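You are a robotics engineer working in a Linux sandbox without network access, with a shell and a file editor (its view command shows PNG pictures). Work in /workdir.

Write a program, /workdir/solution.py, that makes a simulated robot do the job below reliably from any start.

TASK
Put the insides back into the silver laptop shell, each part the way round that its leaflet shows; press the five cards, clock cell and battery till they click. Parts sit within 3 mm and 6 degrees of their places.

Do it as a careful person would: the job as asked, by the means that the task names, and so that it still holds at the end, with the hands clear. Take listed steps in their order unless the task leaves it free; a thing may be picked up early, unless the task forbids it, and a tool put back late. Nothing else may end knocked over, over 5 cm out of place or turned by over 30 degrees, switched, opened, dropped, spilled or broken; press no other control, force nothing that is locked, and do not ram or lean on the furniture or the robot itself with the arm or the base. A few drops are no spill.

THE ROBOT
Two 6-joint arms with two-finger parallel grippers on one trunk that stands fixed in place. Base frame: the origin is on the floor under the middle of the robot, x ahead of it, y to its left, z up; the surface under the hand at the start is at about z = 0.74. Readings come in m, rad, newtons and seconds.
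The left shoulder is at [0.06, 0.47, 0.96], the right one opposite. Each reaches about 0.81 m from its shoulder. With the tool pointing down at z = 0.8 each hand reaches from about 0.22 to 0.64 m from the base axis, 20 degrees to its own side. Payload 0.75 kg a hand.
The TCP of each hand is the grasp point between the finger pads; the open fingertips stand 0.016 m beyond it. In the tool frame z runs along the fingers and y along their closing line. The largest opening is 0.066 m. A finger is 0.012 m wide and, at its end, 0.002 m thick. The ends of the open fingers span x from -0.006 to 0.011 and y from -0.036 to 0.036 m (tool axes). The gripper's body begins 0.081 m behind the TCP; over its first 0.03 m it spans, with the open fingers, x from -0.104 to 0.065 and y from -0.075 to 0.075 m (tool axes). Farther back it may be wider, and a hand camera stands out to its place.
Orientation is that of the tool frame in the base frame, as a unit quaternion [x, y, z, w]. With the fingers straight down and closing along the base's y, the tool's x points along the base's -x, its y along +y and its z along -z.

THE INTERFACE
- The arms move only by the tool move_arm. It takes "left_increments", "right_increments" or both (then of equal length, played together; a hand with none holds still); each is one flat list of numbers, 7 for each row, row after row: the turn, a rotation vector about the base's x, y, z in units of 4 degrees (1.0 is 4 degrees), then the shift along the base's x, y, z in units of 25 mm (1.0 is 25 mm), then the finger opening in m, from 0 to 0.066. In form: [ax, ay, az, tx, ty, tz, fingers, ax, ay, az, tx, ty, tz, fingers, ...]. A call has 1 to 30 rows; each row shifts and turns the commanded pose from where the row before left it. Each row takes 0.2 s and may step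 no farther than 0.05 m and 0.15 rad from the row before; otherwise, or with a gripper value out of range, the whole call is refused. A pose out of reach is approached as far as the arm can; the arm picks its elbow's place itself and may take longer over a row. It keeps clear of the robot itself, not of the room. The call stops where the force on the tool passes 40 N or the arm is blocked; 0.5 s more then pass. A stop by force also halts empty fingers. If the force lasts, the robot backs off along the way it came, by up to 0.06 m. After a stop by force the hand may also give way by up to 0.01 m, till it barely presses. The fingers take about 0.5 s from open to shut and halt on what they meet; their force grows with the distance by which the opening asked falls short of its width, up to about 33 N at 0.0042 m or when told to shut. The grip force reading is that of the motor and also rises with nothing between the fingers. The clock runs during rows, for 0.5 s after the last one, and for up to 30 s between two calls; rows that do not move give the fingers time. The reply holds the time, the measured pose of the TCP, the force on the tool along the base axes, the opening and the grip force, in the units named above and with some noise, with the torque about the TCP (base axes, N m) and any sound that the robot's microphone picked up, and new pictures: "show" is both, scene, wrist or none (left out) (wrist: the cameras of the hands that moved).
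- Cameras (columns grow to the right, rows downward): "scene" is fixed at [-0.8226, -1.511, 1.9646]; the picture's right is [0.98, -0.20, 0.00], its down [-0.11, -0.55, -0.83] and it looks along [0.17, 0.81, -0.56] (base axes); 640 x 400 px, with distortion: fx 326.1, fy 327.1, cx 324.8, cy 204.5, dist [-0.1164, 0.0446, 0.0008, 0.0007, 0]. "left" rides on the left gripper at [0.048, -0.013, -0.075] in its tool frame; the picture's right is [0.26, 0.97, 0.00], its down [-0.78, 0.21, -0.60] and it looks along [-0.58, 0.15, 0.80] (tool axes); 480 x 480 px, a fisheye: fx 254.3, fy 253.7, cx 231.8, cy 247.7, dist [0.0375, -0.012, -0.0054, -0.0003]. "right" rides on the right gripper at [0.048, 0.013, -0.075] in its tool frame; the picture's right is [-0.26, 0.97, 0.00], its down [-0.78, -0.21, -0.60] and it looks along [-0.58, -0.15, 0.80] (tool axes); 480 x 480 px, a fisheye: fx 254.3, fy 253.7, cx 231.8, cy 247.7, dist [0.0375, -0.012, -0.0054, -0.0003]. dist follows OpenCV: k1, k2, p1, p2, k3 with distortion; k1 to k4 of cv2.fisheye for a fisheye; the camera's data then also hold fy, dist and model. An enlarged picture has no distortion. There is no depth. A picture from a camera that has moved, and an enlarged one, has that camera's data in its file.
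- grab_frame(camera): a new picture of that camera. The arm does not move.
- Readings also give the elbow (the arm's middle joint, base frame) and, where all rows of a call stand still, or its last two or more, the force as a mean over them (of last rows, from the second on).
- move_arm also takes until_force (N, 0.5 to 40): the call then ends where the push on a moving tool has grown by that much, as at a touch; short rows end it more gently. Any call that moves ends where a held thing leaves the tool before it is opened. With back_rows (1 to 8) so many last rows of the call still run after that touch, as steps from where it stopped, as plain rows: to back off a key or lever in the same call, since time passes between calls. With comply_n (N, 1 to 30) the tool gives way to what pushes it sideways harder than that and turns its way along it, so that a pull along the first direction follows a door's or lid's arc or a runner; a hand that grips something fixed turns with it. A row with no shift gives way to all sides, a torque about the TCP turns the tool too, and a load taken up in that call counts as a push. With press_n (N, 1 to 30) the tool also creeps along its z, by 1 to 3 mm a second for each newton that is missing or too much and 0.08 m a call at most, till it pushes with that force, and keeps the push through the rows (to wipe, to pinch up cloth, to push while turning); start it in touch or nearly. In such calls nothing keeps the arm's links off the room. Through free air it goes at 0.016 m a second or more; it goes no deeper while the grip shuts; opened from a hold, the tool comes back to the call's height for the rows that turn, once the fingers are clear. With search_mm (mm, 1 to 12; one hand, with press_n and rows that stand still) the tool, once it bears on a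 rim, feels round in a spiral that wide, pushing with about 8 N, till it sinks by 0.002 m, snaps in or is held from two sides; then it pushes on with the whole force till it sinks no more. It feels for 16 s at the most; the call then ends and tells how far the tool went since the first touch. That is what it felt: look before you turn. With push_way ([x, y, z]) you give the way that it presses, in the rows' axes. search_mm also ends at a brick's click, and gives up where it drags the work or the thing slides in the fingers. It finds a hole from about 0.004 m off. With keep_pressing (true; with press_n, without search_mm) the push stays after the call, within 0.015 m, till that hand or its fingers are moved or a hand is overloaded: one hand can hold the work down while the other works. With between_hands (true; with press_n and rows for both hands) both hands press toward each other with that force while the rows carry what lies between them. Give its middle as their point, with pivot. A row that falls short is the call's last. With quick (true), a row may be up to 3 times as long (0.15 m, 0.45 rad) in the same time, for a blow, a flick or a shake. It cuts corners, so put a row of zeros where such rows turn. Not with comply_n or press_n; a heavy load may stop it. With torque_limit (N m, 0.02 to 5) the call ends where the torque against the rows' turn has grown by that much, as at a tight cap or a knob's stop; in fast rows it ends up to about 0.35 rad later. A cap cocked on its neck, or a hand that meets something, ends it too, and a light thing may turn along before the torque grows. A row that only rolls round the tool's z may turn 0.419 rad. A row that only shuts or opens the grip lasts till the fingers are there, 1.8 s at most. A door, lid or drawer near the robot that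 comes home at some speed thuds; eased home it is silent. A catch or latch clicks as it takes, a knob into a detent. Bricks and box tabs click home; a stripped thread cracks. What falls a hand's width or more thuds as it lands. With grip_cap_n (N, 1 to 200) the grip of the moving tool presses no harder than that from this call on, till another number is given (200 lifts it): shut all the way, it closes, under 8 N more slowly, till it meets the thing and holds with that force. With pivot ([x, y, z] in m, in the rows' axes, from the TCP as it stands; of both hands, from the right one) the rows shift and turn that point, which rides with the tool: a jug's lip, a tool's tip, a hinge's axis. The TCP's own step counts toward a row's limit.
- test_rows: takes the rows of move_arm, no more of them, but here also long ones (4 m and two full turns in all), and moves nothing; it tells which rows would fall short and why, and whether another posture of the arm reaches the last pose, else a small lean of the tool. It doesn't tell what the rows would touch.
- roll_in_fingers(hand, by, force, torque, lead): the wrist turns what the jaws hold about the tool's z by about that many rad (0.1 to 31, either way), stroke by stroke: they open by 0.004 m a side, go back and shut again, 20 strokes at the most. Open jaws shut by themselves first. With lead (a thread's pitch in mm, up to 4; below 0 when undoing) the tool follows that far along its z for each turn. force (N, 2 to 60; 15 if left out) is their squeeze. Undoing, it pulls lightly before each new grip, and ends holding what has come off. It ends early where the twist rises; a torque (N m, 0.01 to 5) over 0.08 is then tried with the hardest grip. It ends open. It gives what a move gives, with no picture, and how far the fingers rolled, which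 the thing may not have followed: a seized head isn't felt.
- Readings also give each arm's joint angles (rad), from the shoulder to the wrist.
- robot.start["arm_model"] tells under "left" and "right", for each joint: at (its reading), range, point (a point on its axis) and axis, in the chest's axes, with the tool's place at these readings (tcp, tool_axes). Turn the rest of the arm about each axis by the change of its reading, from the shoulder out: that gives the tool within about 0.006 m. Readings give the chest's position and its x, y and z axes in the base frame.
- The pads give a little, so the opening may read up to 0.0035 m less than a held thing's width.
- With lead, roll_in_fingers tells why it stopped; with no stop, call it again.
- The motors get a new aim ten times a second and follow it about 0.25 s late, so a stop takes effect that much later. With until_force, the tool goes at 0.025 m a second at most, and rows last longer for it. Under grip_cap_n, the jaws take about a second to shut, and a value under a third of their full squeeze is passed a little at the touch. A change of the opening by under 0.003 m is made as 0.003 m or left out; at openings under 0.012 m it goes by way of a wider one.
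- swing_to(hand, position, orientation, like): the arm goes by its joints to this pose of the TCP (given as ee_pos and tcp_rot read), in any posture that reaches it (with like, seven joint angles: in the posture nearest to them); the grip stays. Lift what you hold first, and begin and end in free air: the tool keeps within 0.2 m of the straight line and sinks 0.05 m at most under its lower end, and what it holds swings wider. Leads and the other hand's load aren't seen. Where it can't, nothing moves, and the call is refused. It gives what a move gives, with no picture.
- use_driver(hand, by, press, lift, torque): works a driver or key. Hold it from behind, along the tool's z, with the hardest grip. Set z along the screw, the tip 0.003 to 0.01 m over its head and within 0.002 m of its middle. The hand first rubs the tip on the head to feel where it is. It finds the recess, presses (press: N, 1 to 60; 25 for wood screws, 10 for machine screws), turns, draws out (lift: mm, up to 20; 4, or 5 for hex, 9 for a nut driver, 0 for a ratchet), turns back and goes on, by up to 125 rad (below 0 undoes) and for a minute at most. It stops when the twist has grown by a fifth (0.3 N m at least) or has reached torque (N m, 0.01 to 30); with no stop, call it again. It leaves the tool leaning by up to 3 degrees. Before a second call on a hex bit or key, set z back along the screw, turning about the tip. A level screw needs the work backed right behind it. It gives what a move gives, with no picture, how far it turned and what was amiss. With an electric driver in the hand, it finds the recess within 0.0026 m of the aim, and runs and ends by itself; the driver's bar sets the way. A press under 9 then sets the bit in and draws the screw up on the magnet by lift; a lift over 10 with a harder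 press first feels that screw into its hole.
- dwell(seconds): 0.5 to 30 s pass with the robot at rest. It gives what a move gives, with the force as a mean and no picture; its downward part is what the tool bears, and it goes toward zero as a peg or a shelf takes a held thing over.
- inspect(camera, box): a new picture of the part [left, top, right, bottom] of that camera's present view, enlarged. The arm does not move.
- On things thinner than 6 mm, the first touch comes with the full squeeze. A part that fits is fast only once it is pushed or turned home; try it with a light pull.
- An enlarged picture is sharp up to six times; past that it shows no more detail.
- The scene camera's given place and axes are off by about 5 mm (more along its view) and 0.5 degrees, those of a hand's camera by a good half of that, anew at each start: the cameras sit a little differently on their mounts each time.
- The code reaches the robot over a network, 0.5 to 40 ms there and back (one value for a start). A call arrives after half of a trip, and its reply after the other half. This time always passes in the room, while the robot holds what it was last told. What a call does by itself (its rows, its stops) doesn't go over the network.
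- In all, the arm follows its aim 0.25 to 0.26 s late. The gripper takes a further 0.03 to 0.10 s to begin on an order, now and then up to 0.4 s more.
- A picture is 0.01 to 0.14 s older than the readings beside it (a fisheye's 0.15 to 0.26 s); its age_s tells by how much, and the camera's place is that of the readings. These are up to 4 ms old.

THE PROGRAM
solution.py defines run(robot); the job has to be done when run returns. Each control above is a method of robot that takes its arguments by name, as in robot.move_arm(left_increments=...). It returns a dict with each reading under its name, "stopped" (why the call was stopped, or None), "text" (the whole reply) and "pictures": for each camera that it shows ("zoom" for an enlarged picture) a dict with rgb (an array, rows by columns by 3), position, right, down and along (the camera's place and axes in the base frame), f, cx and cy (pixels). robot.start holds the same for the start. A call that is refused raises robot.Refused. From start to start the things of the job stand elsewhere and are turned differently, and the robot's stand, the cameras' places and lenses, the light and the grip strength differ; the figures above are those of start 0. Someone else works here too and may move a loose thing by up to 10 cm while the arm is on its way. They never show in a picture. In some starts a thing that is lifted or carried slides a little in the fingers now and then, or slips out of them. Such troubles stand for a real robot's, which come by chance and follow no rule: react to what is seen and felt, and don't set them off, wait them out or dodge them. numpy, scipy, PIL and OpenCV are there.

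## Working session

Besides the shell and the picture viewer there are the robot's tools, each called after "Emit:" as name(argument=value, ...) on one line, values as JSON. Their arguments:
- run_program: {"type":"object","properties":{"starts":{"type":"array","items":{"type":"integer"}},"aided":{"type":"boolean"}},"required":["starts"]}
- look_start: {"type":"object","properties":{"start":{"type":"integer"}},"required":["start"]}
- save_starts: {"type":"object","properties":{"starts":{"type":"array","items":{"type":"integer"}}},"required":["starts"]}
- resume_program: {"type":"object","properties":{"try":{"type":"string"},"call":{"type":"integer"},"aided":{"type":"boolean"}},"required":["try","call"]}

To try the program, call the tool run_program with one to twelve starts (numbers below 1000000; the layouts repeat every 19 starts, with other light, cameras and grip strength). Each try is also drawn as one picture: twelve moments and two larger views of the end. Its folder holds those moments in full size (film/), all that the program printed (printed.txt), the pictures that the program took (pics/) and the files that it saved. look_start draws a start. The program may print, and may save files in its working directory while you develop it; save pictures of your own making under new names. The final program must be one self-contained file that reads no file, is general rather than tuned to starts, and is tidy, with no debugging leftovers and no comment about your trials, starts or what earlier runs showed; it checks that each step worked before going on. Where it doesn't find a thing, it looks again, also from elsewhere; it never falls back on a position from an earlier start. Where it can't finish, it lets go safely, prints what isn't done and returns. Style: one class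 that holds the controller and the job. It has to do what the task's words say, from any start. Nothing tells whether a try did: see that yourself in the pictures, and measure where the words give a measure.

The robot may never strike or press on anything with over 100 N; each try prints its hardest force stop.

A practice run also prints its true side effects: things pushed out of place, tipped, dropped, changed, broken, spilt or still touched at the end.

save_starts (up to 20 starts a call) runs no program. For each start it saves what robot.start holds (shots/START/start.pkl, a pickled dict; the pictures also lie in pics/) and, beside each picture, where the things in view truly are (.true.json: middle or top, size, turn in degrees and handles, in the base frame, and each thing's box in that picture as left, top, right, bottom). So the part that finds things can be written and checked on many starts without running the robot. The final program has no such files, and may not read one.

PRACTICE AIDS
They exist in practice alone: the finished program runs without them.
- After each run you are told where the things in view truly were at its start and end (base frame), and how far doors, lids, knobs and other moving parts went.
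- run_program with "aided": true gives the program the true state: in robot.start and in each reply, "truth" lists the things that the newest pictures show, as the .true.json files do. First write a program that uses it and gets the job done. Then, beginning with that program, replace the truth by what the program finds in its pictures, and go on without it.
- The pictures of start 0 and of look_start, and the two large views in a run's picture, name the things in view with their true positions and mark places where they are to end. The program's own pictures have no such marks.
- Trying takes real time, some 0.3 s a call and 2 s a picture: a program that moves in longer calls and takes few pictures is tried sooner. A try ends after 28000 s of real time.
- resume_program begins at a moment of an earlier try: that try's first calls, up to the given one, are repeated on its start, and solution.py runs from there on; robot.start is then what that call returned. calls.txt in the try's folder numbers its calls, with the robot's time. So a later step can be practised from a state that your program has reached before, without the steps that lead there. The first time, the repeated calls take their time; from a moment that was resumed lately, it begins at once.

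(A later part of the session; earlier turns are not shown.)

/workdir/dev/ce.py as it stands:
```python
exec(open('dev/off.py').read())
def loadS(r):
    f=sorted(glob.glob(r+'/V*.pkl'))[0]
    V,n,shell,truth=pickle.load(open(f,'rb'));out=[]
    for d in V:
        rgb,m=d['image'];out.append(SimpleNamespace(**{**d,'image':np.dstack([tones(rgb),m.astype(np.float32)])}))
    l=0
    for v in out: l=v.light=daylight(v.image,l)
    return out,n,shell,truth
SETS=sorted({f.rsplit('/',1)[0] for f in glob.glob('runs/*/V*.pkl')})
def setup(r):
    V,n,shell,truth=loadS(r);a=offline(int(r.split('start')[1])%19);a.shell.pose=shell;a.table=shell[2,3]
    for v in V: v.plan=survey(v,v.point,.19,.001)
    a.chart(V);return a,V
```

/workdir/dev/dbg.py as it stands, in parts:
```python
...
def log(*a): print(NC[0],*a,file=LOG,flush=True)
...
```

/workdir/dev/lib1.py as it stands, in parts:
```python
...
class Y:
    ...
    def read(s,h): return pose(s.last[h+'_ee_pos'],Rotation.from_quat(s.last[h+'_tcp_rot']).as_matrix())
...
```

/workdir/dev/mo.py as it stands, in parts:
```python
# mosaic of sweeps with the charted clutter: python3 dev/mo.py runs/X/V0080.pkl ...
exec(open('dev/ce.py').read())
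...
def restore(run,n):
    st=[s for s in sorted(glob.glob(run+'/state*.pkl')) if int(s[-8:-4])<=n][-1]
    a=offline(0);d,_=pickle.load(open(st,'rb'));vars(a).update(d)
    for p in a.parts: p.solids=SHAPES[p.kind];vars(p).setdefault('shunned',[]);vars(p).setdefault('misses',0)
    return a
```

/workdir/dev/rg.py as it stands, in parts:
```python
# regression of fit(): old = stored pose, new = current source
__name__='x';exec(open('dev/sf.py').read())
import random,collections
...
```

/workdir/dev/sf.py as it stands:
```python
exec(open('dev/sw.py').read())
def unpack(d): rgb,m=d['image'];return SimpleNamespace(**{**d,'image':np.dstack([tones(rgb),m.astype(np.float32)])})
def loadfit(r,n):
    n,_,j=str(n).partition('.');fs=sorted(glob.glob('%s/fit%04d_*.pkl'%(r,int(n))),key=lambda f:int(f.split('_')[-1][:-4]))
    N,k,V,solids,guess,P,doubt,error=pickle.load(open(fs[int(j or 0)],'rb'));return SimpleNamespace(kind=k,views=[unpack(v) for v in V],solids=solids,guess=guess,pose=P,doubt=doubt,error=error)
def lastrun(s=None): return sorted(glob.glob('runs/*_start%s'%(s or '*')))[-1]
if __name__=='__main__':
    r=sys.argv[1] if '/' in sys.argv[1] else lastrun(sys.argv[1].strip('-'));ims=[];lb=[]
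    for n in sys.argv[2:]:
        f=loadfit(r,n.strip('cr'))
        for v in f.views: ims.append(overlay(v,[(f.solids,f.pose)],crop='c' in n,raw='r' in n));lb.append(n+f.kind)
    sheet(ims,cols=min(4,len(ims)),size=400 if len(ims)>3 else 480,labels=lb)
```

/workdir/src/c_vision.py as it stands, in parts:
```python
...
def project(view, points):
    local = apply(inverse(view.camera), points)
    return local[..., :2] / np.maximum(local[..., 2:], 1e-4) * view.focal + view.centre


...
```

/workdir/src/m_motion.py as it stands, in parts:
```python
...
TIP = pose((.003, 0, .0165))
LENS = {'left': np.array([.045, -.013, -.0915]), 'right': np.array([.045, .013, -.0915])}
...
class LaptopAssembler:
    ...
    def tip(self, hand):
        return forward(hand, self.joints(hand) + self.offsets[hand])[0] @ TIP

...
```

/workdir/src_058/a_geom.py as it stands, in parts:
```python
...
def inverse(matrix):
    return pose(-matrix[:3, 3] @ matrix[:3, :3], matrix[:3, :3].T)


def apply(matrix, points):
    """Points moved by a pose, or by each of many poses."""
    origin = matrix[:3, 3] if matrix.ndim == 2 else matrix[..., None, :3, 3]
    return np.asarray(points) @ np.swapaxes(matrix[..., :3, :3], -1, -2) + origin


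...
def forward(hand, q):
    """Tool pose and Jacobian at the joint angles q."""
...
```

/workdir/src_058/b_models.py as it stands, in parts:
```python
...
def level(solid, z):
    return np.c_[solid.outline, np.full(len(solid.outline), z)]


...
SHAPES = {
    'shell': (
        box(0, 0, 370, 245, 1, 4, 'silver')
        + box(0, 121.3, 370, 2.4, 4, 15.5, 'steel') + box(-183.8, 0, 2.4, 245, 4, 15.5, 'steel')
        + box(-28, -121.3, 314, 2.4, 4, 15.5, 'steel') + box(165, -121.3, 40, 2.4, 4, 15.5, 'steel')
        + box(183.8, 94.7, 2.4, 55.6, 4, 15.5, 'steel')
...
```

View /tmp/b.png

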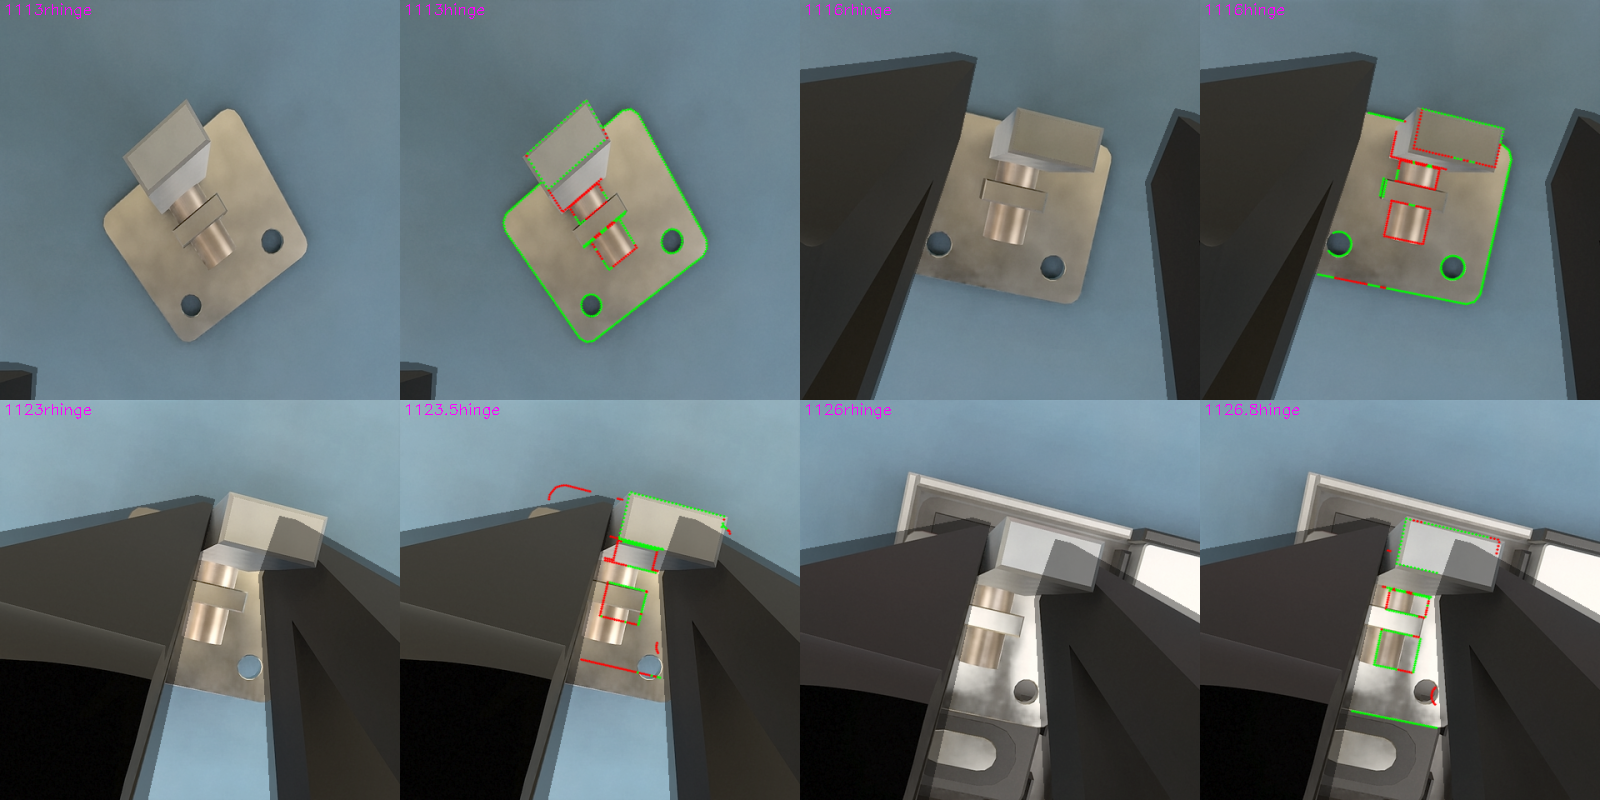

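View /tmp/a.png

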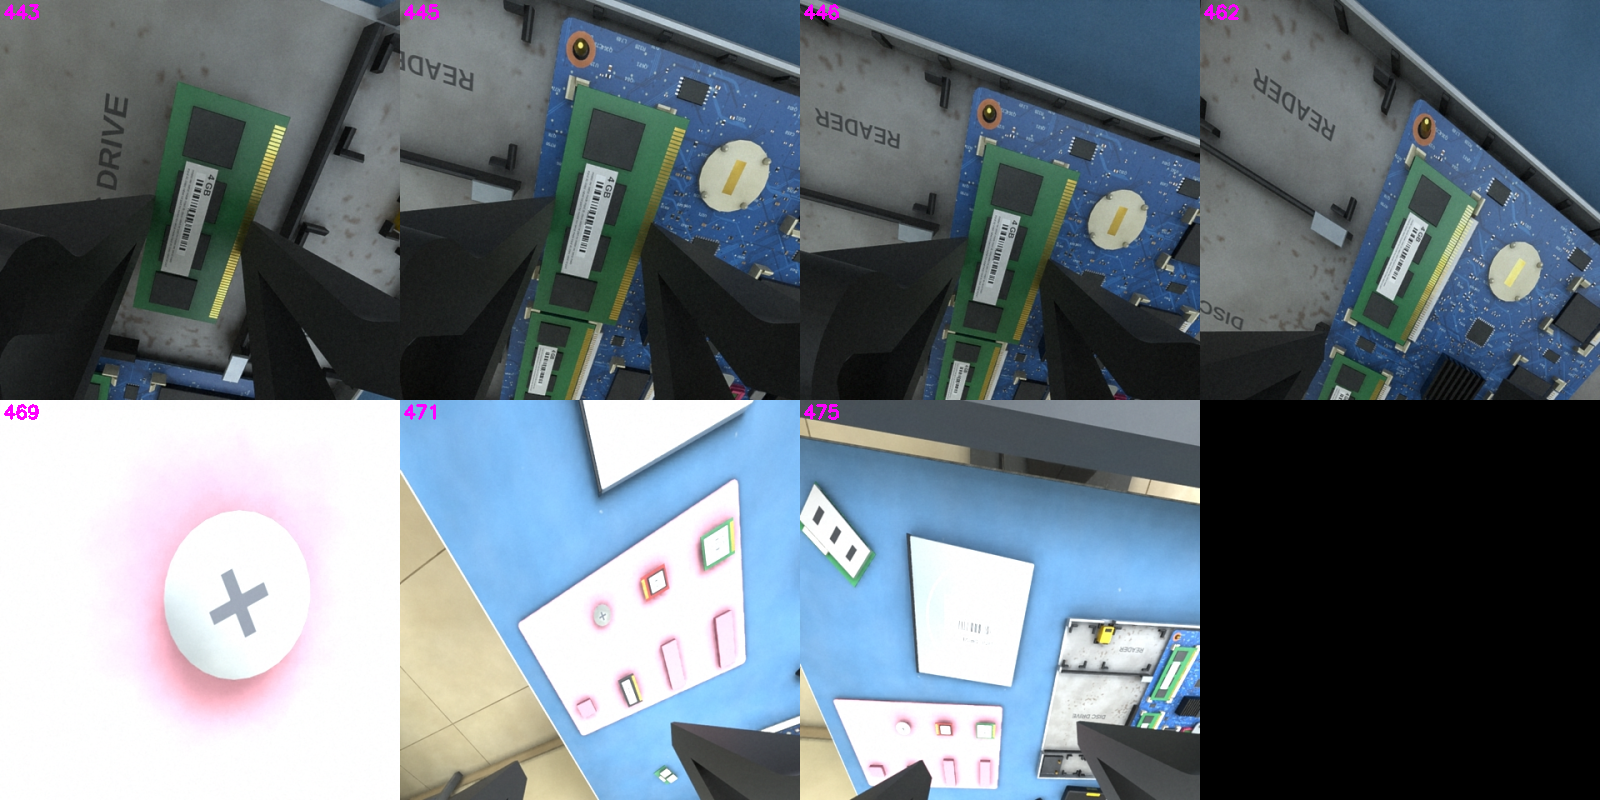

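```bash
cd /workdir; awk '$1>=1556 && $1<=1598' runs/059_start30/log.txt | grep -v 'fit hinge q0.[0-3]' | cut -c1-150 | tail -50; echo; awk '$1>=1196 && $1<=1300' runs/059_start32/log.txt | grep -v 'fit hinge q0.[0-2]' | cut -c1-150 | head -90
```

```text
1556    hop miss [ 0.4 -0.4  1.5  5.7]
1556    lower h -1.5 miss [ 0.4 -0.4  1.5  5.7] bear 2.1/4.7
1557    pinch gap 11.2 F 13.3
1559      fit hinge q0.47 n126 [-0.0 0.3 -0.1 | -0.8 3.4 -0.7] z17.3
1559      fit hinge q0.43 n153 [0.3 -0.5 1.2 | 0.6 -0.0 -0.9] z18.6
1559      fit hinge q0.49 n174 [-0.0 1.4 0.1 | 0.6 2.5 -1.0] z17.5
1559      fit hinge q0.47 n145 [-2.8 0.7 -0.1 | 3.0 -1.6 -1.3] z14.0
1559    route hinge c0.2 left w12 tip[11.2 -0.7 26.8] lean22 
1559  > insert left
1562      fit hinge q0.50 n135 [-0.1 -0.4 0.3 | 0.0 -0.0 0.3] z37.1
1562      fit hinge q0.49 n134 [-0.1 -0.2 0.3 | 0.1 0.0 0.2] z37.0
1562      fit hinge q0.41 n128 [-0.0 0.0 0.2 | 0.0 0.0 0.2] z37.0
1562      fit hinge q0.54 n203 [3.4 -0.3 -1.0 | 0.0 -4.4 0.3] z33.2
1562      fit hinge q0.50 n123 [1.6 -0.3 0.2 | -0.0 0.7 0.2] z36.1
1562      fit hinge q0.55 n206 [0.7 -0.3 -0.7 | 0.1 -0.1 0.4] z32.6
1563      fit ? q0.57 n149 [-1.4 -0.6 1.4 | -0.0 -0.0 0.1] z1.2
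1586    lower h 0.6 miss [-0.6 -0.4 -0.6  5.9] bear 5.3/4.7
1591      fit ? q0.63 n271 [-0.6 0.1 -0.7 | -0.0 0.0 0.1] z-0.8
1591      fit hinge q0.44 n111 [-0.2 0.0 1.2 | 0.3 1.5 0.0] z-738.8
1591      fit hinge q0.46 n114 [-0.5 0.6 -0.1 | 0.4 -3.0 0.3] z-738.2
1591      fit hinge q0.47 n120 [1.0 0.5 -0.0 | 0.3 -1.3 0.1] z-738.1
1591      fit hinge q0.45 n121 [-2.4 -2.9 -0.1 | 0.5 -1.0 0.2] z-738.2
1591      fit hinge q0.47 n136 [-2.4 4.0 -0.0 | 2.5 -0.1 0.2] z-738.1
1594      fit ? q0.59 n266 [-0.3 0.0 -1.5 | -0.1 0.1 -0.2] z-1.6
1594      fit hinge q0.43 n338 [-2.0 0.6 -0.2 | 1.0 -0.7 0.4] z-740.2
1594      fit hinge q0.43 n341 [-2.4 1.1 -2.1 | 1.1 -1.0 0.8] z-740.2
1594      fit hinge q0.43 n347 [1.1 1.1 -2.0 | 1.1 -1.0 0.8] z-740.1
1594    inspect hinge False [-2.0 -1.7 0.3 | 0.5 -1.4 0.3][0.4 -0.6 1.9 | -0.2 0.3 -0.3]
1596      fit hinge q0.49 n248 [0.4 -2.1 1.4 | -1.4 0.7 0.6] z13.0
1596      fit hinge q0.42 n222 [-0.4 -1.3 1.2 | -0.2 -2.7 0.4] z12.8
1596      fit hinge q0.44 n201 [-0.9 -1.2 -0.7 | 0.5 0.5 0.4] z10.8
1596      fit hinge q0.41 n204 [-3.2 -3.1 1.9 | -0.4 -0.5 0.5] z13.5
1596    examine hinge False q0.49 [481.0 312.7 13.0 | -2.1 -0.5 93.5] [([0.481, 0.334, 0.774], -88.0, 73), ([0.661, 0.447, 0.766], -6.0, 0)]
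1596 STATE hinge t=2816 cpu=239
1598      fit hinge q0.40 n114 [2.4 -1.6 2.3 | -0.9 -1.2 0.4] z13.9
1598    examine hinge False q0.39 [481.9 311.7 10.7 | 1.0 -0.3 93.3] [([0.481, 0.334, 0.774], -88.0, 73), ([0.661, 0.447, 0.766], -6.0, 0)]

1198    lower h -1.1 miss [ 0.1  1.1  1.1 -0.9] bear 1.5/5.8
1199    hop miss [ 0.8 -0.4 -0.5  3. ]
1200    lower h 0.3 miss [ 0.9 -0.4 -0.3  3. ] bear 1.9/5.8
1201    pinch gap 11.2 F 13.4
1203      fit hinge q0.84 n223 [-0.4 0.1 0.3 | 0.3 0.2 0.8] z20.9
1203    route hinge c0.3 left w12 tip[12.1 -0.  29. ] lean36 
1203  > insert left
1205      fit hinge q0.68 n178 [-0.4 -0.1 0.3 | -0.0 0.2 -0.0] z37.6
1205      fit hinge q0.55 n133 [-0.3 -0.2 1.0 | 0.0 -0.1 -0.1] z38.4
1205      fit hinge q0.46 n135 [-0.3 -0.3 0.9 | 0.1 -0.0 -0.1] z38.2
1205      fit hinge q0.31 n83 [1.0 -0.1 0.1 | 0.2 0.4 -0.0] z34.8
1205      fit hinge q0.61 n158 [1.1 -0.1 0.5 | -0.1 -5.9 0.0] z37.4
1205      fit hinge q0.41 n120 [3.6 0.1 -1.0 | 0.0 -0.3 -0.1] z37.0
1206      fit ? q0.43 n94 [0.1 -0.8 0.5 | -0.0 0.0 -0.0] z1.4
1206      fit ? q0.43 n93 [0.1 -1.0 0.5 | -0.0 0.0 0.0] z1.5
1206   SETBACK in register the shell is not where it was
1206   SETBACK in insert the shell is not where it was
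1206 LETGO RuntimeError: the shell is not where it was
1206  > put_down left
1208      fit hinge q0.76 n197 [0.2 0.2 -0.2 | 0.1 -0.2 -0.0] z31.7
1224    lower h 0.2 miss [-0.1  0.1 -0.2  2.3] bear 5.5/5.0
1227  > follow_shell
1229      fit ? q0.76 n758 [0.4 -0.4 0.6 | -0.0 0.1 0.2] z1.6
1232      fit hinge q0.74 n517 [0.2 -0.7 0.1 | -1.0 -0.2 0.0] z2.9
1232      fit hinge q0.75 n521 [-3.3 -0.7 0.1 | -1.0 -0.2 0.0] z2.9
1232      fit hinge q0.76 n525 [3.7 -0.7 0.1 | -1.0 -0.2 0.0] z2.9
1232      fit hinge q0.30 n217 [0.3 -3.0 -0.1 | -0.3 -0.3 0.6] z2.7
1232      fit hinge q0.76 n524 [0.2 2.8 0.1 | -1.0 -0.2 0.0] z2.9
1232      fit hinge q0.32 n238 [1.6 -1.0 2.0 | 0.1 0.9 0.2] z4.8
1232      fit hinge q0.38 n347 [-0.2 0.6 0.1 | 0.9 0.3 0.0] z2.9
1232      fit hinge q0.37 n345 [3.3 0.7 0.1 | 1.0 0.2 0.0] z2.9
1232      fit hinge q0.38 n347 [-0.2 -2.9 0.1 | 1.0 0.1 0.0] z2.9
1232      fit hinge q0.38 n338 [-0.4 6.4 -8.3 | -3.2 -1.6 -0.4] z-5.4
1232      fit hinge q0.37 n289 [-1.3 -1.2 -0.2 | -0.0 -0.7 0.0] z2.6
1234      fit hinge q0.78 n444 [-0.2 0.0 -0.2 | 0.1 -0.1 0.0] z2.2
1234      fit hinge q0.32 n207 [2.1 -1.4 -1.5 | 0.2 -1.6 -0.4] z0.9
1234      fit hinge q0.31 n245 [0.2 0.1 -0.4 | -0.2 0.1 0.2] z2.0
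1234      fit hinge q0.35 n272 [-3.3 0.1 -0.5 | -0.4 -0.1 0.2] z1.9
1234      fit hinge q0.34 n268 [0.2 3.6 -0.5 | -0.4 -0.1 0.2] z1.9
1234 STATE hinge t=2177 cpu=149
1237      fit hinge q0.90 n561 [0.2 -0.1 -1.0 | -0.6 0.3 -0.1] z1.9
1237      fit hinge q0.32 n236 [1.8 -2.2 -2.7 | -0.1 0.8 -0.1] z0.2
1237      fit hinge q0.31 n233 [-1.6 -2.2 -2.9 | 0.0 0.1 -0.1] z0.0
1237      fit hinge q0.39 n246 [1.4 -2.2 -0.9 | 0.6 -0.4 -0.1] z2.0
1237      fit hinge q0.31 n199 [1.9 -1.9 -2.2 | -0.3 0.0 -0.0] z0.7
1237      fit hinge q0.32 n270 [1.9 1.4 -2.2 | 0.7 0.2 -0.1] z0.7
1237      fit hinge q0.38 n304 [-0.2 0.1 -1.6 | 1.5 0.2 -0.1] z1.3
1237      fit hinge q0.31 n190 [0.7 0.2 -1.8 | 1.6 -0.1 0.0] z1.1
1237      fit hinge q0.37 n349 [3.4 0.0 -0.7 | 0.1 -0.6 -0.1] z2.2
1237      fit hinge q0.35 n290 [-0.2 -3.4 -1.0 | 0.6 0.2 -0.0] z1.9
1237      fit hinge q0.38 n305 [-0.2 3.6 -1.6 | 1.5 0.2 -0.1] z1.3
1237      fit hinge q0.39 n252 [-1.9 2.2 -3.0 | -0.4 0.1 -0.1] z-0.1
1237      fit hinge q0.39 n254 [-1.8 -1.3 -3.1 | -0.3 0.1 -0.1] z-0.2
1237   at [727.5 390.1 1.9 | -0.6 -0.1 13.0] ([0.724, 0.393, 0.766], -167.0, 0) ([0.576, 0.264, 0.766], 90.0, 0)
1237    route hinge c3.8 left w12 tip[12.6 -0.  27.5] lean30 
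1237  > pick hinge
1241      fit hinge q0.75 n375 [0.3 -0.1 0.6 | 0.8 -0.0 0.0] z2.5
1241      fit hinge q0.39 n194 [0.0 0.0 -0.6 | -0.0 0.2 0.4] z1.3
1241      fit hinge q0.78 n390 [0.2 2.7 0.6 | 0.8 -0.0 0.0] z2.5
1246    lower h 0.1 miss [-0.6  0.9 -0.1  4.3] bear 2.6/5.6
1247    pinch gap 11.2 F 13.4
1249      fit hinge q0.50 n122 [-0.2 3.7 1.2 | 2.7 0.2 0.1] z18.6
1249      fit hinge q0.49 n114 [-0.2 -0.8 1.2 | 0.4 0.2 -0.0] z18.6
1249      fit hinge q0.36 n89 [0.6 3.2 0.8 | 2.3 1.2 -0.4] z15.4
1249      fit hinge q0.31 n105 [-1.8 -3.8 -1.0 | -1.3 -1.1 -0.0] z12.2
1249      fit hinge q0.37 n135 [4.3 -3.0 -1.9 | 0.7 -0.5 -0.6] z15.8
1249    route hinge c0.3 left w12 tip[12.7 -2.2 25.4] lean30 
1249  > insert left
1251      fit hinge q0.45 n110 [0.3 -0.3 1.5 | -0.6 -1.1 0.2] z41.1
1251      fit hinge q0.45 n89 [-0.2 0.3 -1.5 | -0.1 0.1 -0.1] z38.0
1251      fit hinge q0.49 n128 [0.2 -0.4 1.2 | -0.0 -0.5 -0.1] z40.7
1251      fit hinge q0.50 n163 [3.5 -0.1 0.1 | 0.0 -1.8 -0.1] z37.1
1251      fit hinge q0.35 n98 [1.6 -0.2 2.2 | 0.0 0.1 -0.2] z41.2
1251      fit hinge q0.43 n197 [1.3 -0.1 -1.3 | 0.2 -0.3 -0.5] z34.8
1251      fit hinge q0.31 n77 [1.7 -0.2 1.3 | 0.0 -3.2 0.1] z41.7
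1251   SETBACK in insert it is not in the fingers as it should be
1251 LETGO RuntimeError: it is not in the fingers as it should be
1251  > put_down left
1253      fit hinge q0.55 n136 [-0.2 -0.0 -0.7 | 0.0 0.1 0.2] z30.6
1253      fit hinge q0.51 n93 [-0.2 0.7 -1.9 | -0.1 0.3 0.2] z29.4
1253      fit hinge q0.47 n122 [-0.3 -0.0 -1.6 | 0.0 0.4 0.1] z29.7
1253      fit hinge q0.35 n83 [0.4 -0.1 1.1 | -0.1 1.4 0.0] z29.6
1269    lower h 0.6 miss [-0.4  0.3 -0.6  0.2] bear 5.6/5.4
1272  > follow_shell
1274      fit ? q0.77 n747 [0.1 0.2 0.5 | -0.0 0.1 0.0] z1.4
1277      fit hinge q0.75 n527 [-0.4 -3.2 0.0 | -1.3 0.1 -0.4] z3.0
1277      fit hinge q0.31 n272 [-1.4 -2.6 -1.4 | -0.0 1.0 -0.3] z1.6
1277      fit hinge q0.31 n273 [2.1 -2.6 -1.5 | -0.1 0.8 -0.3] z1.6
1277      fit hinge q0.31 n273 [-1.4 0.9 -1.5 | -0.1 0.9 -0.3] z1.5
1277      fit hinge q0.40 n357 [0.3 3.2 0.0 | 1.3 -0.2 -0.3] z3.0
```

```bash
cd /workdir; cat > dev/hh.py <<'EOF'
# in-hand hinge views: collects (prior, first view, later views)
__name__='x';exec(open('dev/mo.py').read());import re
exec(open('dev/sf.py').read().split('\n',1)[1])
def holds(kind,pat='runs/05[3-9]*'):
    out=[]
    for r in sorted(glob.glob(pat)):
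        try: L=open(r+'/log.txt').read().split('\n')
        except: continue
        cur=None
        for l in L:
            if ' > pick ' in l: cur=dict(run=r,ns=[],pinched=False,end='') if l.endswith('> pick '+kind) else None
            if cur is None: continue
            if 'pinch gap' in l: cur['pinched']=True;out.append(cur)
            m=re.match(r'(\d+) +fit '+kind+' .* z(-?[\d.]+)$',l)
            if m and cur['pinched'] and float(m[2])>-100 and int(m[1]) not in cur['ns']: cur['ns'].append(int(m[1]))
            if cur['pinched'] and ' lower ' in l: cur['end']=l.split('lower')[1];cur['n']=cur.get('n',0)+1
            if 'inspect' in l or 'STATE' in l or 'follow_shell' in l:
                cur['ok']='True' in l;cur=None
    return [c for c in out if c['ns']]
def load(c):
    a=restore(c['run'],c['ns'][0]);F=[loadfit(c['run'],n) for n in c['ns']]
    for f in F: v=f.views[0];f.tip=forward(v.hand,v.joints+a.offsets[v.hand])[0]@TIP;v.__dict__.setdefault('light',0)
    return a,F,inverse(F[0].tip)@F[0].guess
def lines(v,solids,P,col,im=None):
    if im is None: im=np.ascontiguousarray(np.clip(np.exp(v.image[...,:3])-14,0,255).astype(np.uint8))
    for s in solids: cv2.polylines(im,[np.int32(project(v,apply(P,level(s,s.high)))*8)],True,col,1,cv2.LINE_AA,3)
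    return im
def mosaic(ims,lb,cols=6,S=266):
    o=np.zeros((-(-len(ims)//cols)*S,cols*S,3),np.uint8)
    for i,im in enumerate(ims):
        im=cv2.resize(im,(S,S),interpolation=cv2.INTER_AREA);cv2.putText(im,lb[i],(3,14),0,.45,(255,0,255),1);o[i//cols*S:i//cols*S+S,i%cols*S:i%cols*S+S]=im
    cv2.imwrite('/tmp/a.png',o[...,::-1])
EOF
cat > /tmp/t1.py <<'EOF'
exec(open('dev/hh.py').read())
H=holds('hinge');print(len(H));ims=[];lb=[];S=SHAPES['hinge']
for i,c in enumerate(H):
    a,F,prior=load(c);f=F[min(1,len(F)-1)];v=f.views[0]
    cam=apply(inverse(prior),LENS[v.hand])*1e3
    print(i,c['run'][5:],c['ns'],v.hand,'cam',cam.round(),c.get('n'),c['end'],c.get('ok'))
    ims.append(lines(v,S[:3]+S[-1:],f.tip@prior,(0,255,0))[60:420,60:420]);lb.append('%d %s'%(i,c['run'][5:]))
mosaic(ims[-30:],lb[-30:])
EOF
python3 /tmp/t1.py
```

```text
84
0 053_start2 [628] left cam [ -2.  26. 124.] 1  h -0.7 miss [ 0.6 -0.4  0.7 -2.9] bear 6.5/5.0 False
1 055_start2 [1334, 1337] left cam [-66. -13.  92.] 1  h 1.4 miss [-0.4  2.6 -1.4  2.5] bear 5.4/4.7 True
2 055_start2 [1370, 1374] left cam [-2. 81. 85.] 1  h 0.4 miss [-0.1  0.  -0.4  1.4] bear 6.0/5.2 True
3 055_start4 [1004, 1007] left cam [ -0.  45. 116.] 1  h 1.0 miss [-0.2  0.6 -1.  10.2] bear 5.9/5.6 True
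4 055_start4 [1040] left cam [  7. -13. 129.] 1  h 1.5 miss [-0.2  1.1 -1.5 -3.1] bear 5.4/5.1 False
5 055_start4 [1070, 1073] right cam [ 25.  36. 121.] 1  h 1.9 miss [-0.7  0.1 -1.9 -0.3] bear 6.0/5.4 True
6 056_start10 [1490, 1493] left cam [ -1.  46. 116.] 1  h 1.6 miss [-0.3  0.4 -1.6  5.1] bear 7.3/5.4 True
7 056_start10 [1524] left cam [ 25. -46. 115.] 1  h 7.2 miss [-0.7  0.8 -7.2 -0.8] bear 7.2/6.5 False
8 056_start10 [1545, 1548] right cam [ -1. -44. 116.] 13  h 2.6 miss [-0.4 -0.4 -2.6 -1.4] bear 6.3/5.2 True
9 056_start11 [1676, 1679] left cam [ 28.  12. 129.] 1  h 0.7 miss [ 0.5 -1.1 -0.7 -4.8] bear 5.7/5.2 False
10 056_start11 [1718, 1721] left cam [ 27.  13. 127.] 1  h -0.6 miss [-0.8  0.3  0.6  0.6] bear 5.2/4.7 False
11 056_start11 [1761, 1764] left cam [ 17.  13. 128.] 1  h 0.1 miss [ 0.  -0.1 -0.1  0.2] bear 5.4/4.8 False
12 056_start12 [1423, 1426] left cam [ -1.  45. 117.] 13  h 3.3 miss [ 0.   0.1 -3.3 -2.2] bear 4.9/4.7 True
13 056_start12 [1537] left cam [  5.  13. 128.] 1  h -0.6 miss [ 0.1 -0.4  0.6  0.8] bear 5.7/5.5 False
14 056_start12 [1572] left cam [  5.  13. 126.] 1  h -0.7 miss [-1.6 -0.3  0.7  4.6] bear 5.8/5.4 False
15 056_start12 [1597] left cam [  6.  12. 128.] 1  h 0.0 miss [-0.9 -0.1 -0.   1.4] bear 5.7/5.2 False
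16 056_start12 [1633] left cam [  6.  13. 129.] 1  h -0.7 miss [-0.7 -0.4  0.7 -0.2] bear 5.6/5.5 False
17 056_start12 [1734] left cam [  6.  13. 129.] 1  h -0.5 miss [-0.7  0.1  0.5 -1.9] bear 5.6/5.6 False
18 056_start12 [1760] left cam [  7.  12. 130.] 1  h -0.5 miss [-1.   0.2  0.5 -2.2] bear 5.7/5.1 False
19 056_start12 [1795] left cam [  6.  12. 128.] None  False
20 056_start3 [915, 920] left cam [ 24. -36. 119.] 1  h 0.1 miss [-0.7  0.2 -0.1 -0.5] bear 5.5/4.7 True
21 056_start3 [959] left cam [ 29. -12. 127.] 1  h 1.0 miss [-0.6  1.5 -1.  -3.2] bear 6.4/5.2 False
22 056_start3 [996, 999] right cam [ 26.  35. 121.] 13  h 2.1 miss [ 0.2  0.3 -2.1  1.6] bear 5.6/4.7 True
23 056_start6 [928, 930] left cam [  7. -13. 128.] 1  h 0.1 miss [ 0.2 -0.7 -0.1  1.5] bear 6.0/5.3 True
24 056_start6 [964] left cam [  8. -13. 128.] 1  h 0.2 miss [-0.5 -0.  -0.2 -2.5] bear 5.6/5.5 False
25 056_start6 [997, 1000] right cam [ -1. -54. 112.] 1  h 1.1 miss [-0.4 -0.1 -1.1  3.6] bear 5.6/5.0 True
26 056_start8 [1073, 1075] left cam [ -1.  54. 110.] 1  h 1.2 miss [-0.5  0.4 -1.2  4.2] bear 6.0/5.2 True
27 056_start9 [1372] left cam [ 17.  13. 128.] 1  h -0.6 miss [-0.1 -0.3  0.6  2. ] bear 5.4/5.2 False
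28 056_start9 [1413] left cam [ 16.  14. 125.] 1  h -0.3 miss [-0.4 -0.3  0.3 -4.1] bear 5.1/4.8 False
29 056_start9 [1443, 1447] left cam [ 15.  14. 123.] 1  h 0.5 miss [-1.1 -0.6 -0.5  3.6] bear 5.5/4.8 True
30 056_start9 [1482] left cam [ 25.   5. 130.] 1  h 0.5 miss [-0.2  0.4 -0.5  2.3] bear 5.7/5.3 False
31 056_start9 [1510, 1513] right cam [ -1. -54. 111.] 1  h 1.4 miss [ 0.5  0.4 -1.4 -3.1] bear 6.6/4.9 True
32 057_start13 [1359] left cam [ -4.  14. 126.] 1  h 1.9 miss [-0.5  0.8 -1.9  1. ] bear 5.4/5.2 False
33 057_start13 [1390, 1393] right cam [ 26.  12. 125.] 2  h 2.3 miss [ 0.4 -0.  -2.3 -0.6] bear 6.7/5.8 True
34 057_start14 [1112] left cam [ 25. -70. 100.] 1  h 1.0 miss [-0.4  0.  -1.  -1.1] bear 4.9/4.9 False
35 057_start14 [1274, 1276] left cam [ -0.  64. 106.] 1  h 0.9 miss [-0.9 -0.3 -0.9  0.3] bear 5.3/4.7 True
36 057_start14 [1310, 1314] left cam [ -0.  -6. 129.] 1  h 1.5 miss [-0.6  0.3 -1.5  3.1] bear 5.3/5.1 True
37 057_start15 [1084, 1086] left cam [ 25. -14. 126.] 1  h 1.2 miss [ 0.4  0.2 -1.2 -6. ] bear 5.4/5.4 True
38 057_start15 [1121] left cam [ 26.  -4. 128.] 1  h 0.8 miss [-0.3  0.7 -0.8 -0.1] bear 5.3/4.8 False
39 057_start15 [1154, 1157] right cam [ 26.  44. 116.] 1  h 1.1 miss [-0.1 -0.3 -1.1 -0.4] bear 6.2/5.4 True
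40 057_start16 [1577, 1579] left cam [ -1.  53. 112.] 1  h 0.4 miss [ 0.7 -0.7 -0.4 -0.6] bear 5.7/5.3 True
41 057_start16 [1615] left cam [ -5.  14. 128.] 1  h -0.6 miss [-0.2 -0.   0.6  3.2] bear 6.5/5.6 False
42 057_start16 [1645, 1647] right cam [ -2. -54. 111.] 1  h 0.3 miss [-0.9 -0.4 -0.3  5. ] bear 7.1/4.8 True
43 057_start17 [1077, 1080] left cam [ -0.  35. 120.] 4  h 1.8 miss [ 0.1 -0.2 -1.8  1.7] bear 5.6/5.5 True
44 057_start17 [1130] left cam [ -4.  13. 127.] 1  h 1.7 miss [ 0.3  0.5 -1.7 -0.6] bear 6.0/5.8 False
45 057_start17 [1160, 1162] right cam [ -1. -44. 117.] 11  h 2.0 miss [ 0.4  0.2 -2.   1.3] bear 4.9/4.9 True
46 058_start23 [1051, 1054] left cam [ -1.  45. 117.] 1  h 0.6 miss [ 0.   0.4 -0.6  2.6] bear 6.4/5.2 True
47 058_start23 [1087] left cam [  7. -13. 128.] 1  h 1.2 miss [-0.2  0.6 -1.2  1.8] bear 6.8/5.2 False
48 058_start23 [1124, 1127] right cam [ 25. -16. 128.] 1  h 1.4 miss [-0.7  0.6 -1.4  6.7] bear 6.1/6.0 True
49 058_start28 [1283, 1287] left cam [ 16.  14. 126.] 1  h 0.1 miss [-0.8 -0.4 -0.1  3.3] bear 6.1/5.1 True
50 058_start28 [1318] left cam [ 25.  16. 127.] 1  h 0.8 miss [-0.4  0.6 -0.8 -2. ] bear 5.6/5.0 False
51 058_start28 [1355, 1358] right cam [ 26.  35. 120.] 1  h 1.7 miss [-0.1  0.3 -1.7  4.8] bear 5.5/4.9 True
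52 058_start29 [1061, 1064] left cam [ -3.  47. 115.] 2  h 1.9 miss [-0.5  0.2 -1.9  2.6] bear 5.0/4.7 True
53 058_start29 [1105] left cam [ -1.  16. 127.] 1  h 0.7 miss [ 0.4  0.  -0.7  0.2] bear 5.1/5.1 False
54 058_start29 [1128, 1130] right cam [ -1. -14. 125.] 1  h 0.5 miss [ 0.2 -0.2 -0.5  1.6] bear 5.4/5.3 True
55 058_start31 [1444, 1446] left cam [ -2.  36. 122.] 13  h 4.5 miss [-1.3 -0.2 -4.5 -2.1] bear 6.2/5.5 True
56 058_start31 [1570, 1572] left cam [-51. -14. 105.] 1  h 0.2 miss [-0.7  0.8 -0.2 -1.4] bear 5.9/5.5 True
57 058_start33 [967, 985, 987] left cam [ -1.  16. 127.] 1  h 0.5 miss [ 0.6  0.2 -0.5  0.5] bear 6.6/5.4 False
58 058_start33 [998, 1000] left cam [ 25. -26. 125.] 1  h 1.4 miss [-0.9  0.1 -1.4 -0.5] bear 5.4/4.8 False
59 058_start33 [1040] left cam [ 25. -62. 106.] 1  h 0.1 miss [-0.6  0.8 -0.1 -7.7] bear 4.8/4.7 False
60 058_start33 [1070, 1072] right cam [ 25.  45. 116.] 1  h 0.5 miss [-1.2 -0.4 -0.5 -2. ] bear 5.6/5.2 True
61 058_start37 [940, 943] left cam [ 26. -14. 124.] 1  h 1.5 miss [-0.  -0.4 -1.5  0.8] bear 6.9/5.7 False
62 058_start37 [982] left cam [ 29. -13. 127.] 1  h -0.3 miss [-0.7  0.7  0.3 -2.4] bear 5.8/5.1 False
63 058_start37 [1015, 1018] right cam [ 25.  35. 120.] 1  h 1.1 miss [ 0.7  0.9 -1.1  0.1] bear 5.7/5.1 True
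64 058_start40 [1253, 1255] left cam [  6.  13. 129.] 1  h -0.3 miss [-0.5  1.1  0.3  2.1] bear 6.0/5.4 True
65 058_start40 [1289] left cam [ 25.  17. 128.] 1  h -0.1 miss [ 0.  -0.1  0.1 -0.9] bear 6.1/5.3 False
66 058_start40 [1316, 1320] left cam [ -1.  34. 122.] 1  h 2.6 miss [ 0.4  0.  -2.6  0.1] bear 6.8/5.7 False
67 058_start40 [1341, 1343] left cam [ 24. -56. 112.] 1  h 0.9 miss [ 0.8 -0.7 -0.9  3.7] bear 5.7/4.8 True
68 059_start26 [1236, 1240] left cam [ 24. -25. 124.] 1  h 1.6 miss [ 0.   0.2 -1.6  4.6] bear 5.7/5.3 True
69 059_start26 [1271, 1274] left cam [ 15.  12. 128.] 1  h -2.2 miss [-1.4  1.4  2.2 -2.1] bear 5.2/4.7 False
70 059_start26 [1307] right cam [ 25.  35. 120.] 1  h -0.2 miss [0.2 0.6 0.2 2. ] bear 6.2/5.1 False
71 059_start26 [1338, 1340] right cam [ -0. -54. 112.] 1  h 1.4 miss [-0.  -0.4 -1.4 -0.1] bear 4.9/4.7 True
72 059_start27 [1140, 1142] left cam [ -1.  56. 110.] 1  h 0.7 miss [-0.5  0.7 -0.7 -0.6] bear 5.4/4.7 True
73 059_start27 [1177, 1180] left cam [ 25.  18. 125.] 1  h -0.7 miss [-0.5  0.2  0.7 -2. ] bear 5.0/4.9 False
74 059_start27 [1215, 1217] right cam [ 15. -13. 128.] 1  h 1.2 miss [-0.7 -0.2 -1.2 -1.4] bear 6.6/4.7 True
75 059_start30 [1559, 1562] left cam [ 27.  12. 126.] 1  h 0.6 miss [-0.6 -0.4 -0.6  5.9] bear 5.3/4.7 False
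76 059_start30 [1652, 1654] left cam [ -5.  12. 127.] 1  h -1.0 miss [0.2 0.3 1.  4.1] bear 5.2/5.0 True
77 059_start31 [1086, 1089] left cam [ -1.  44. 115.] 1  h 1.3 miss [-0.6 -0.4 -1.3 -2.1] bear 5.4/5.0 True
78 059_start31 [1123, 1126] left cam [  5.  13. 128.] 9  h 5.2 miss [ 0.1  0.6 -5.2  4.7] bear 5.2/4.7 False
79 059_start32 [1203, 1205, 1208] left cam [ -5.  13. 129.] 1  h 0.2 miss [-0.1  0.1 -0.2  2.3] bear 5.5/5.0 False
80 059_start32 [1249, 1251, 1253] left cam [  6.  15. 127.] 1  h 0.6 miss [-0.4  0.3 -0.6  0.2] bear 5.6/5.4 False
81 059_start32 [1294, 1296] left cam [-74. -13.  78.] 1  h 0.5 miss [-0.9 -0.1 -0.5  6.7] bear 6.9/5.3 True
82 059_start32 [1327, 1329] left cam [ -3. -13. 127.] 1  h 0.3 miss [ 0.2 -0.3 -0.3  2. ] bear 5.2/4.7 False
83 059_start32 [1359, 1362] right cam [ 26.  35. 120.] 1  h 1.1 miss [-0.  -0.2 -1.1  3.7] bear 6.3/4.9 True<string>:14: SyntaxWarning: invalid escape sequence '\d'
```

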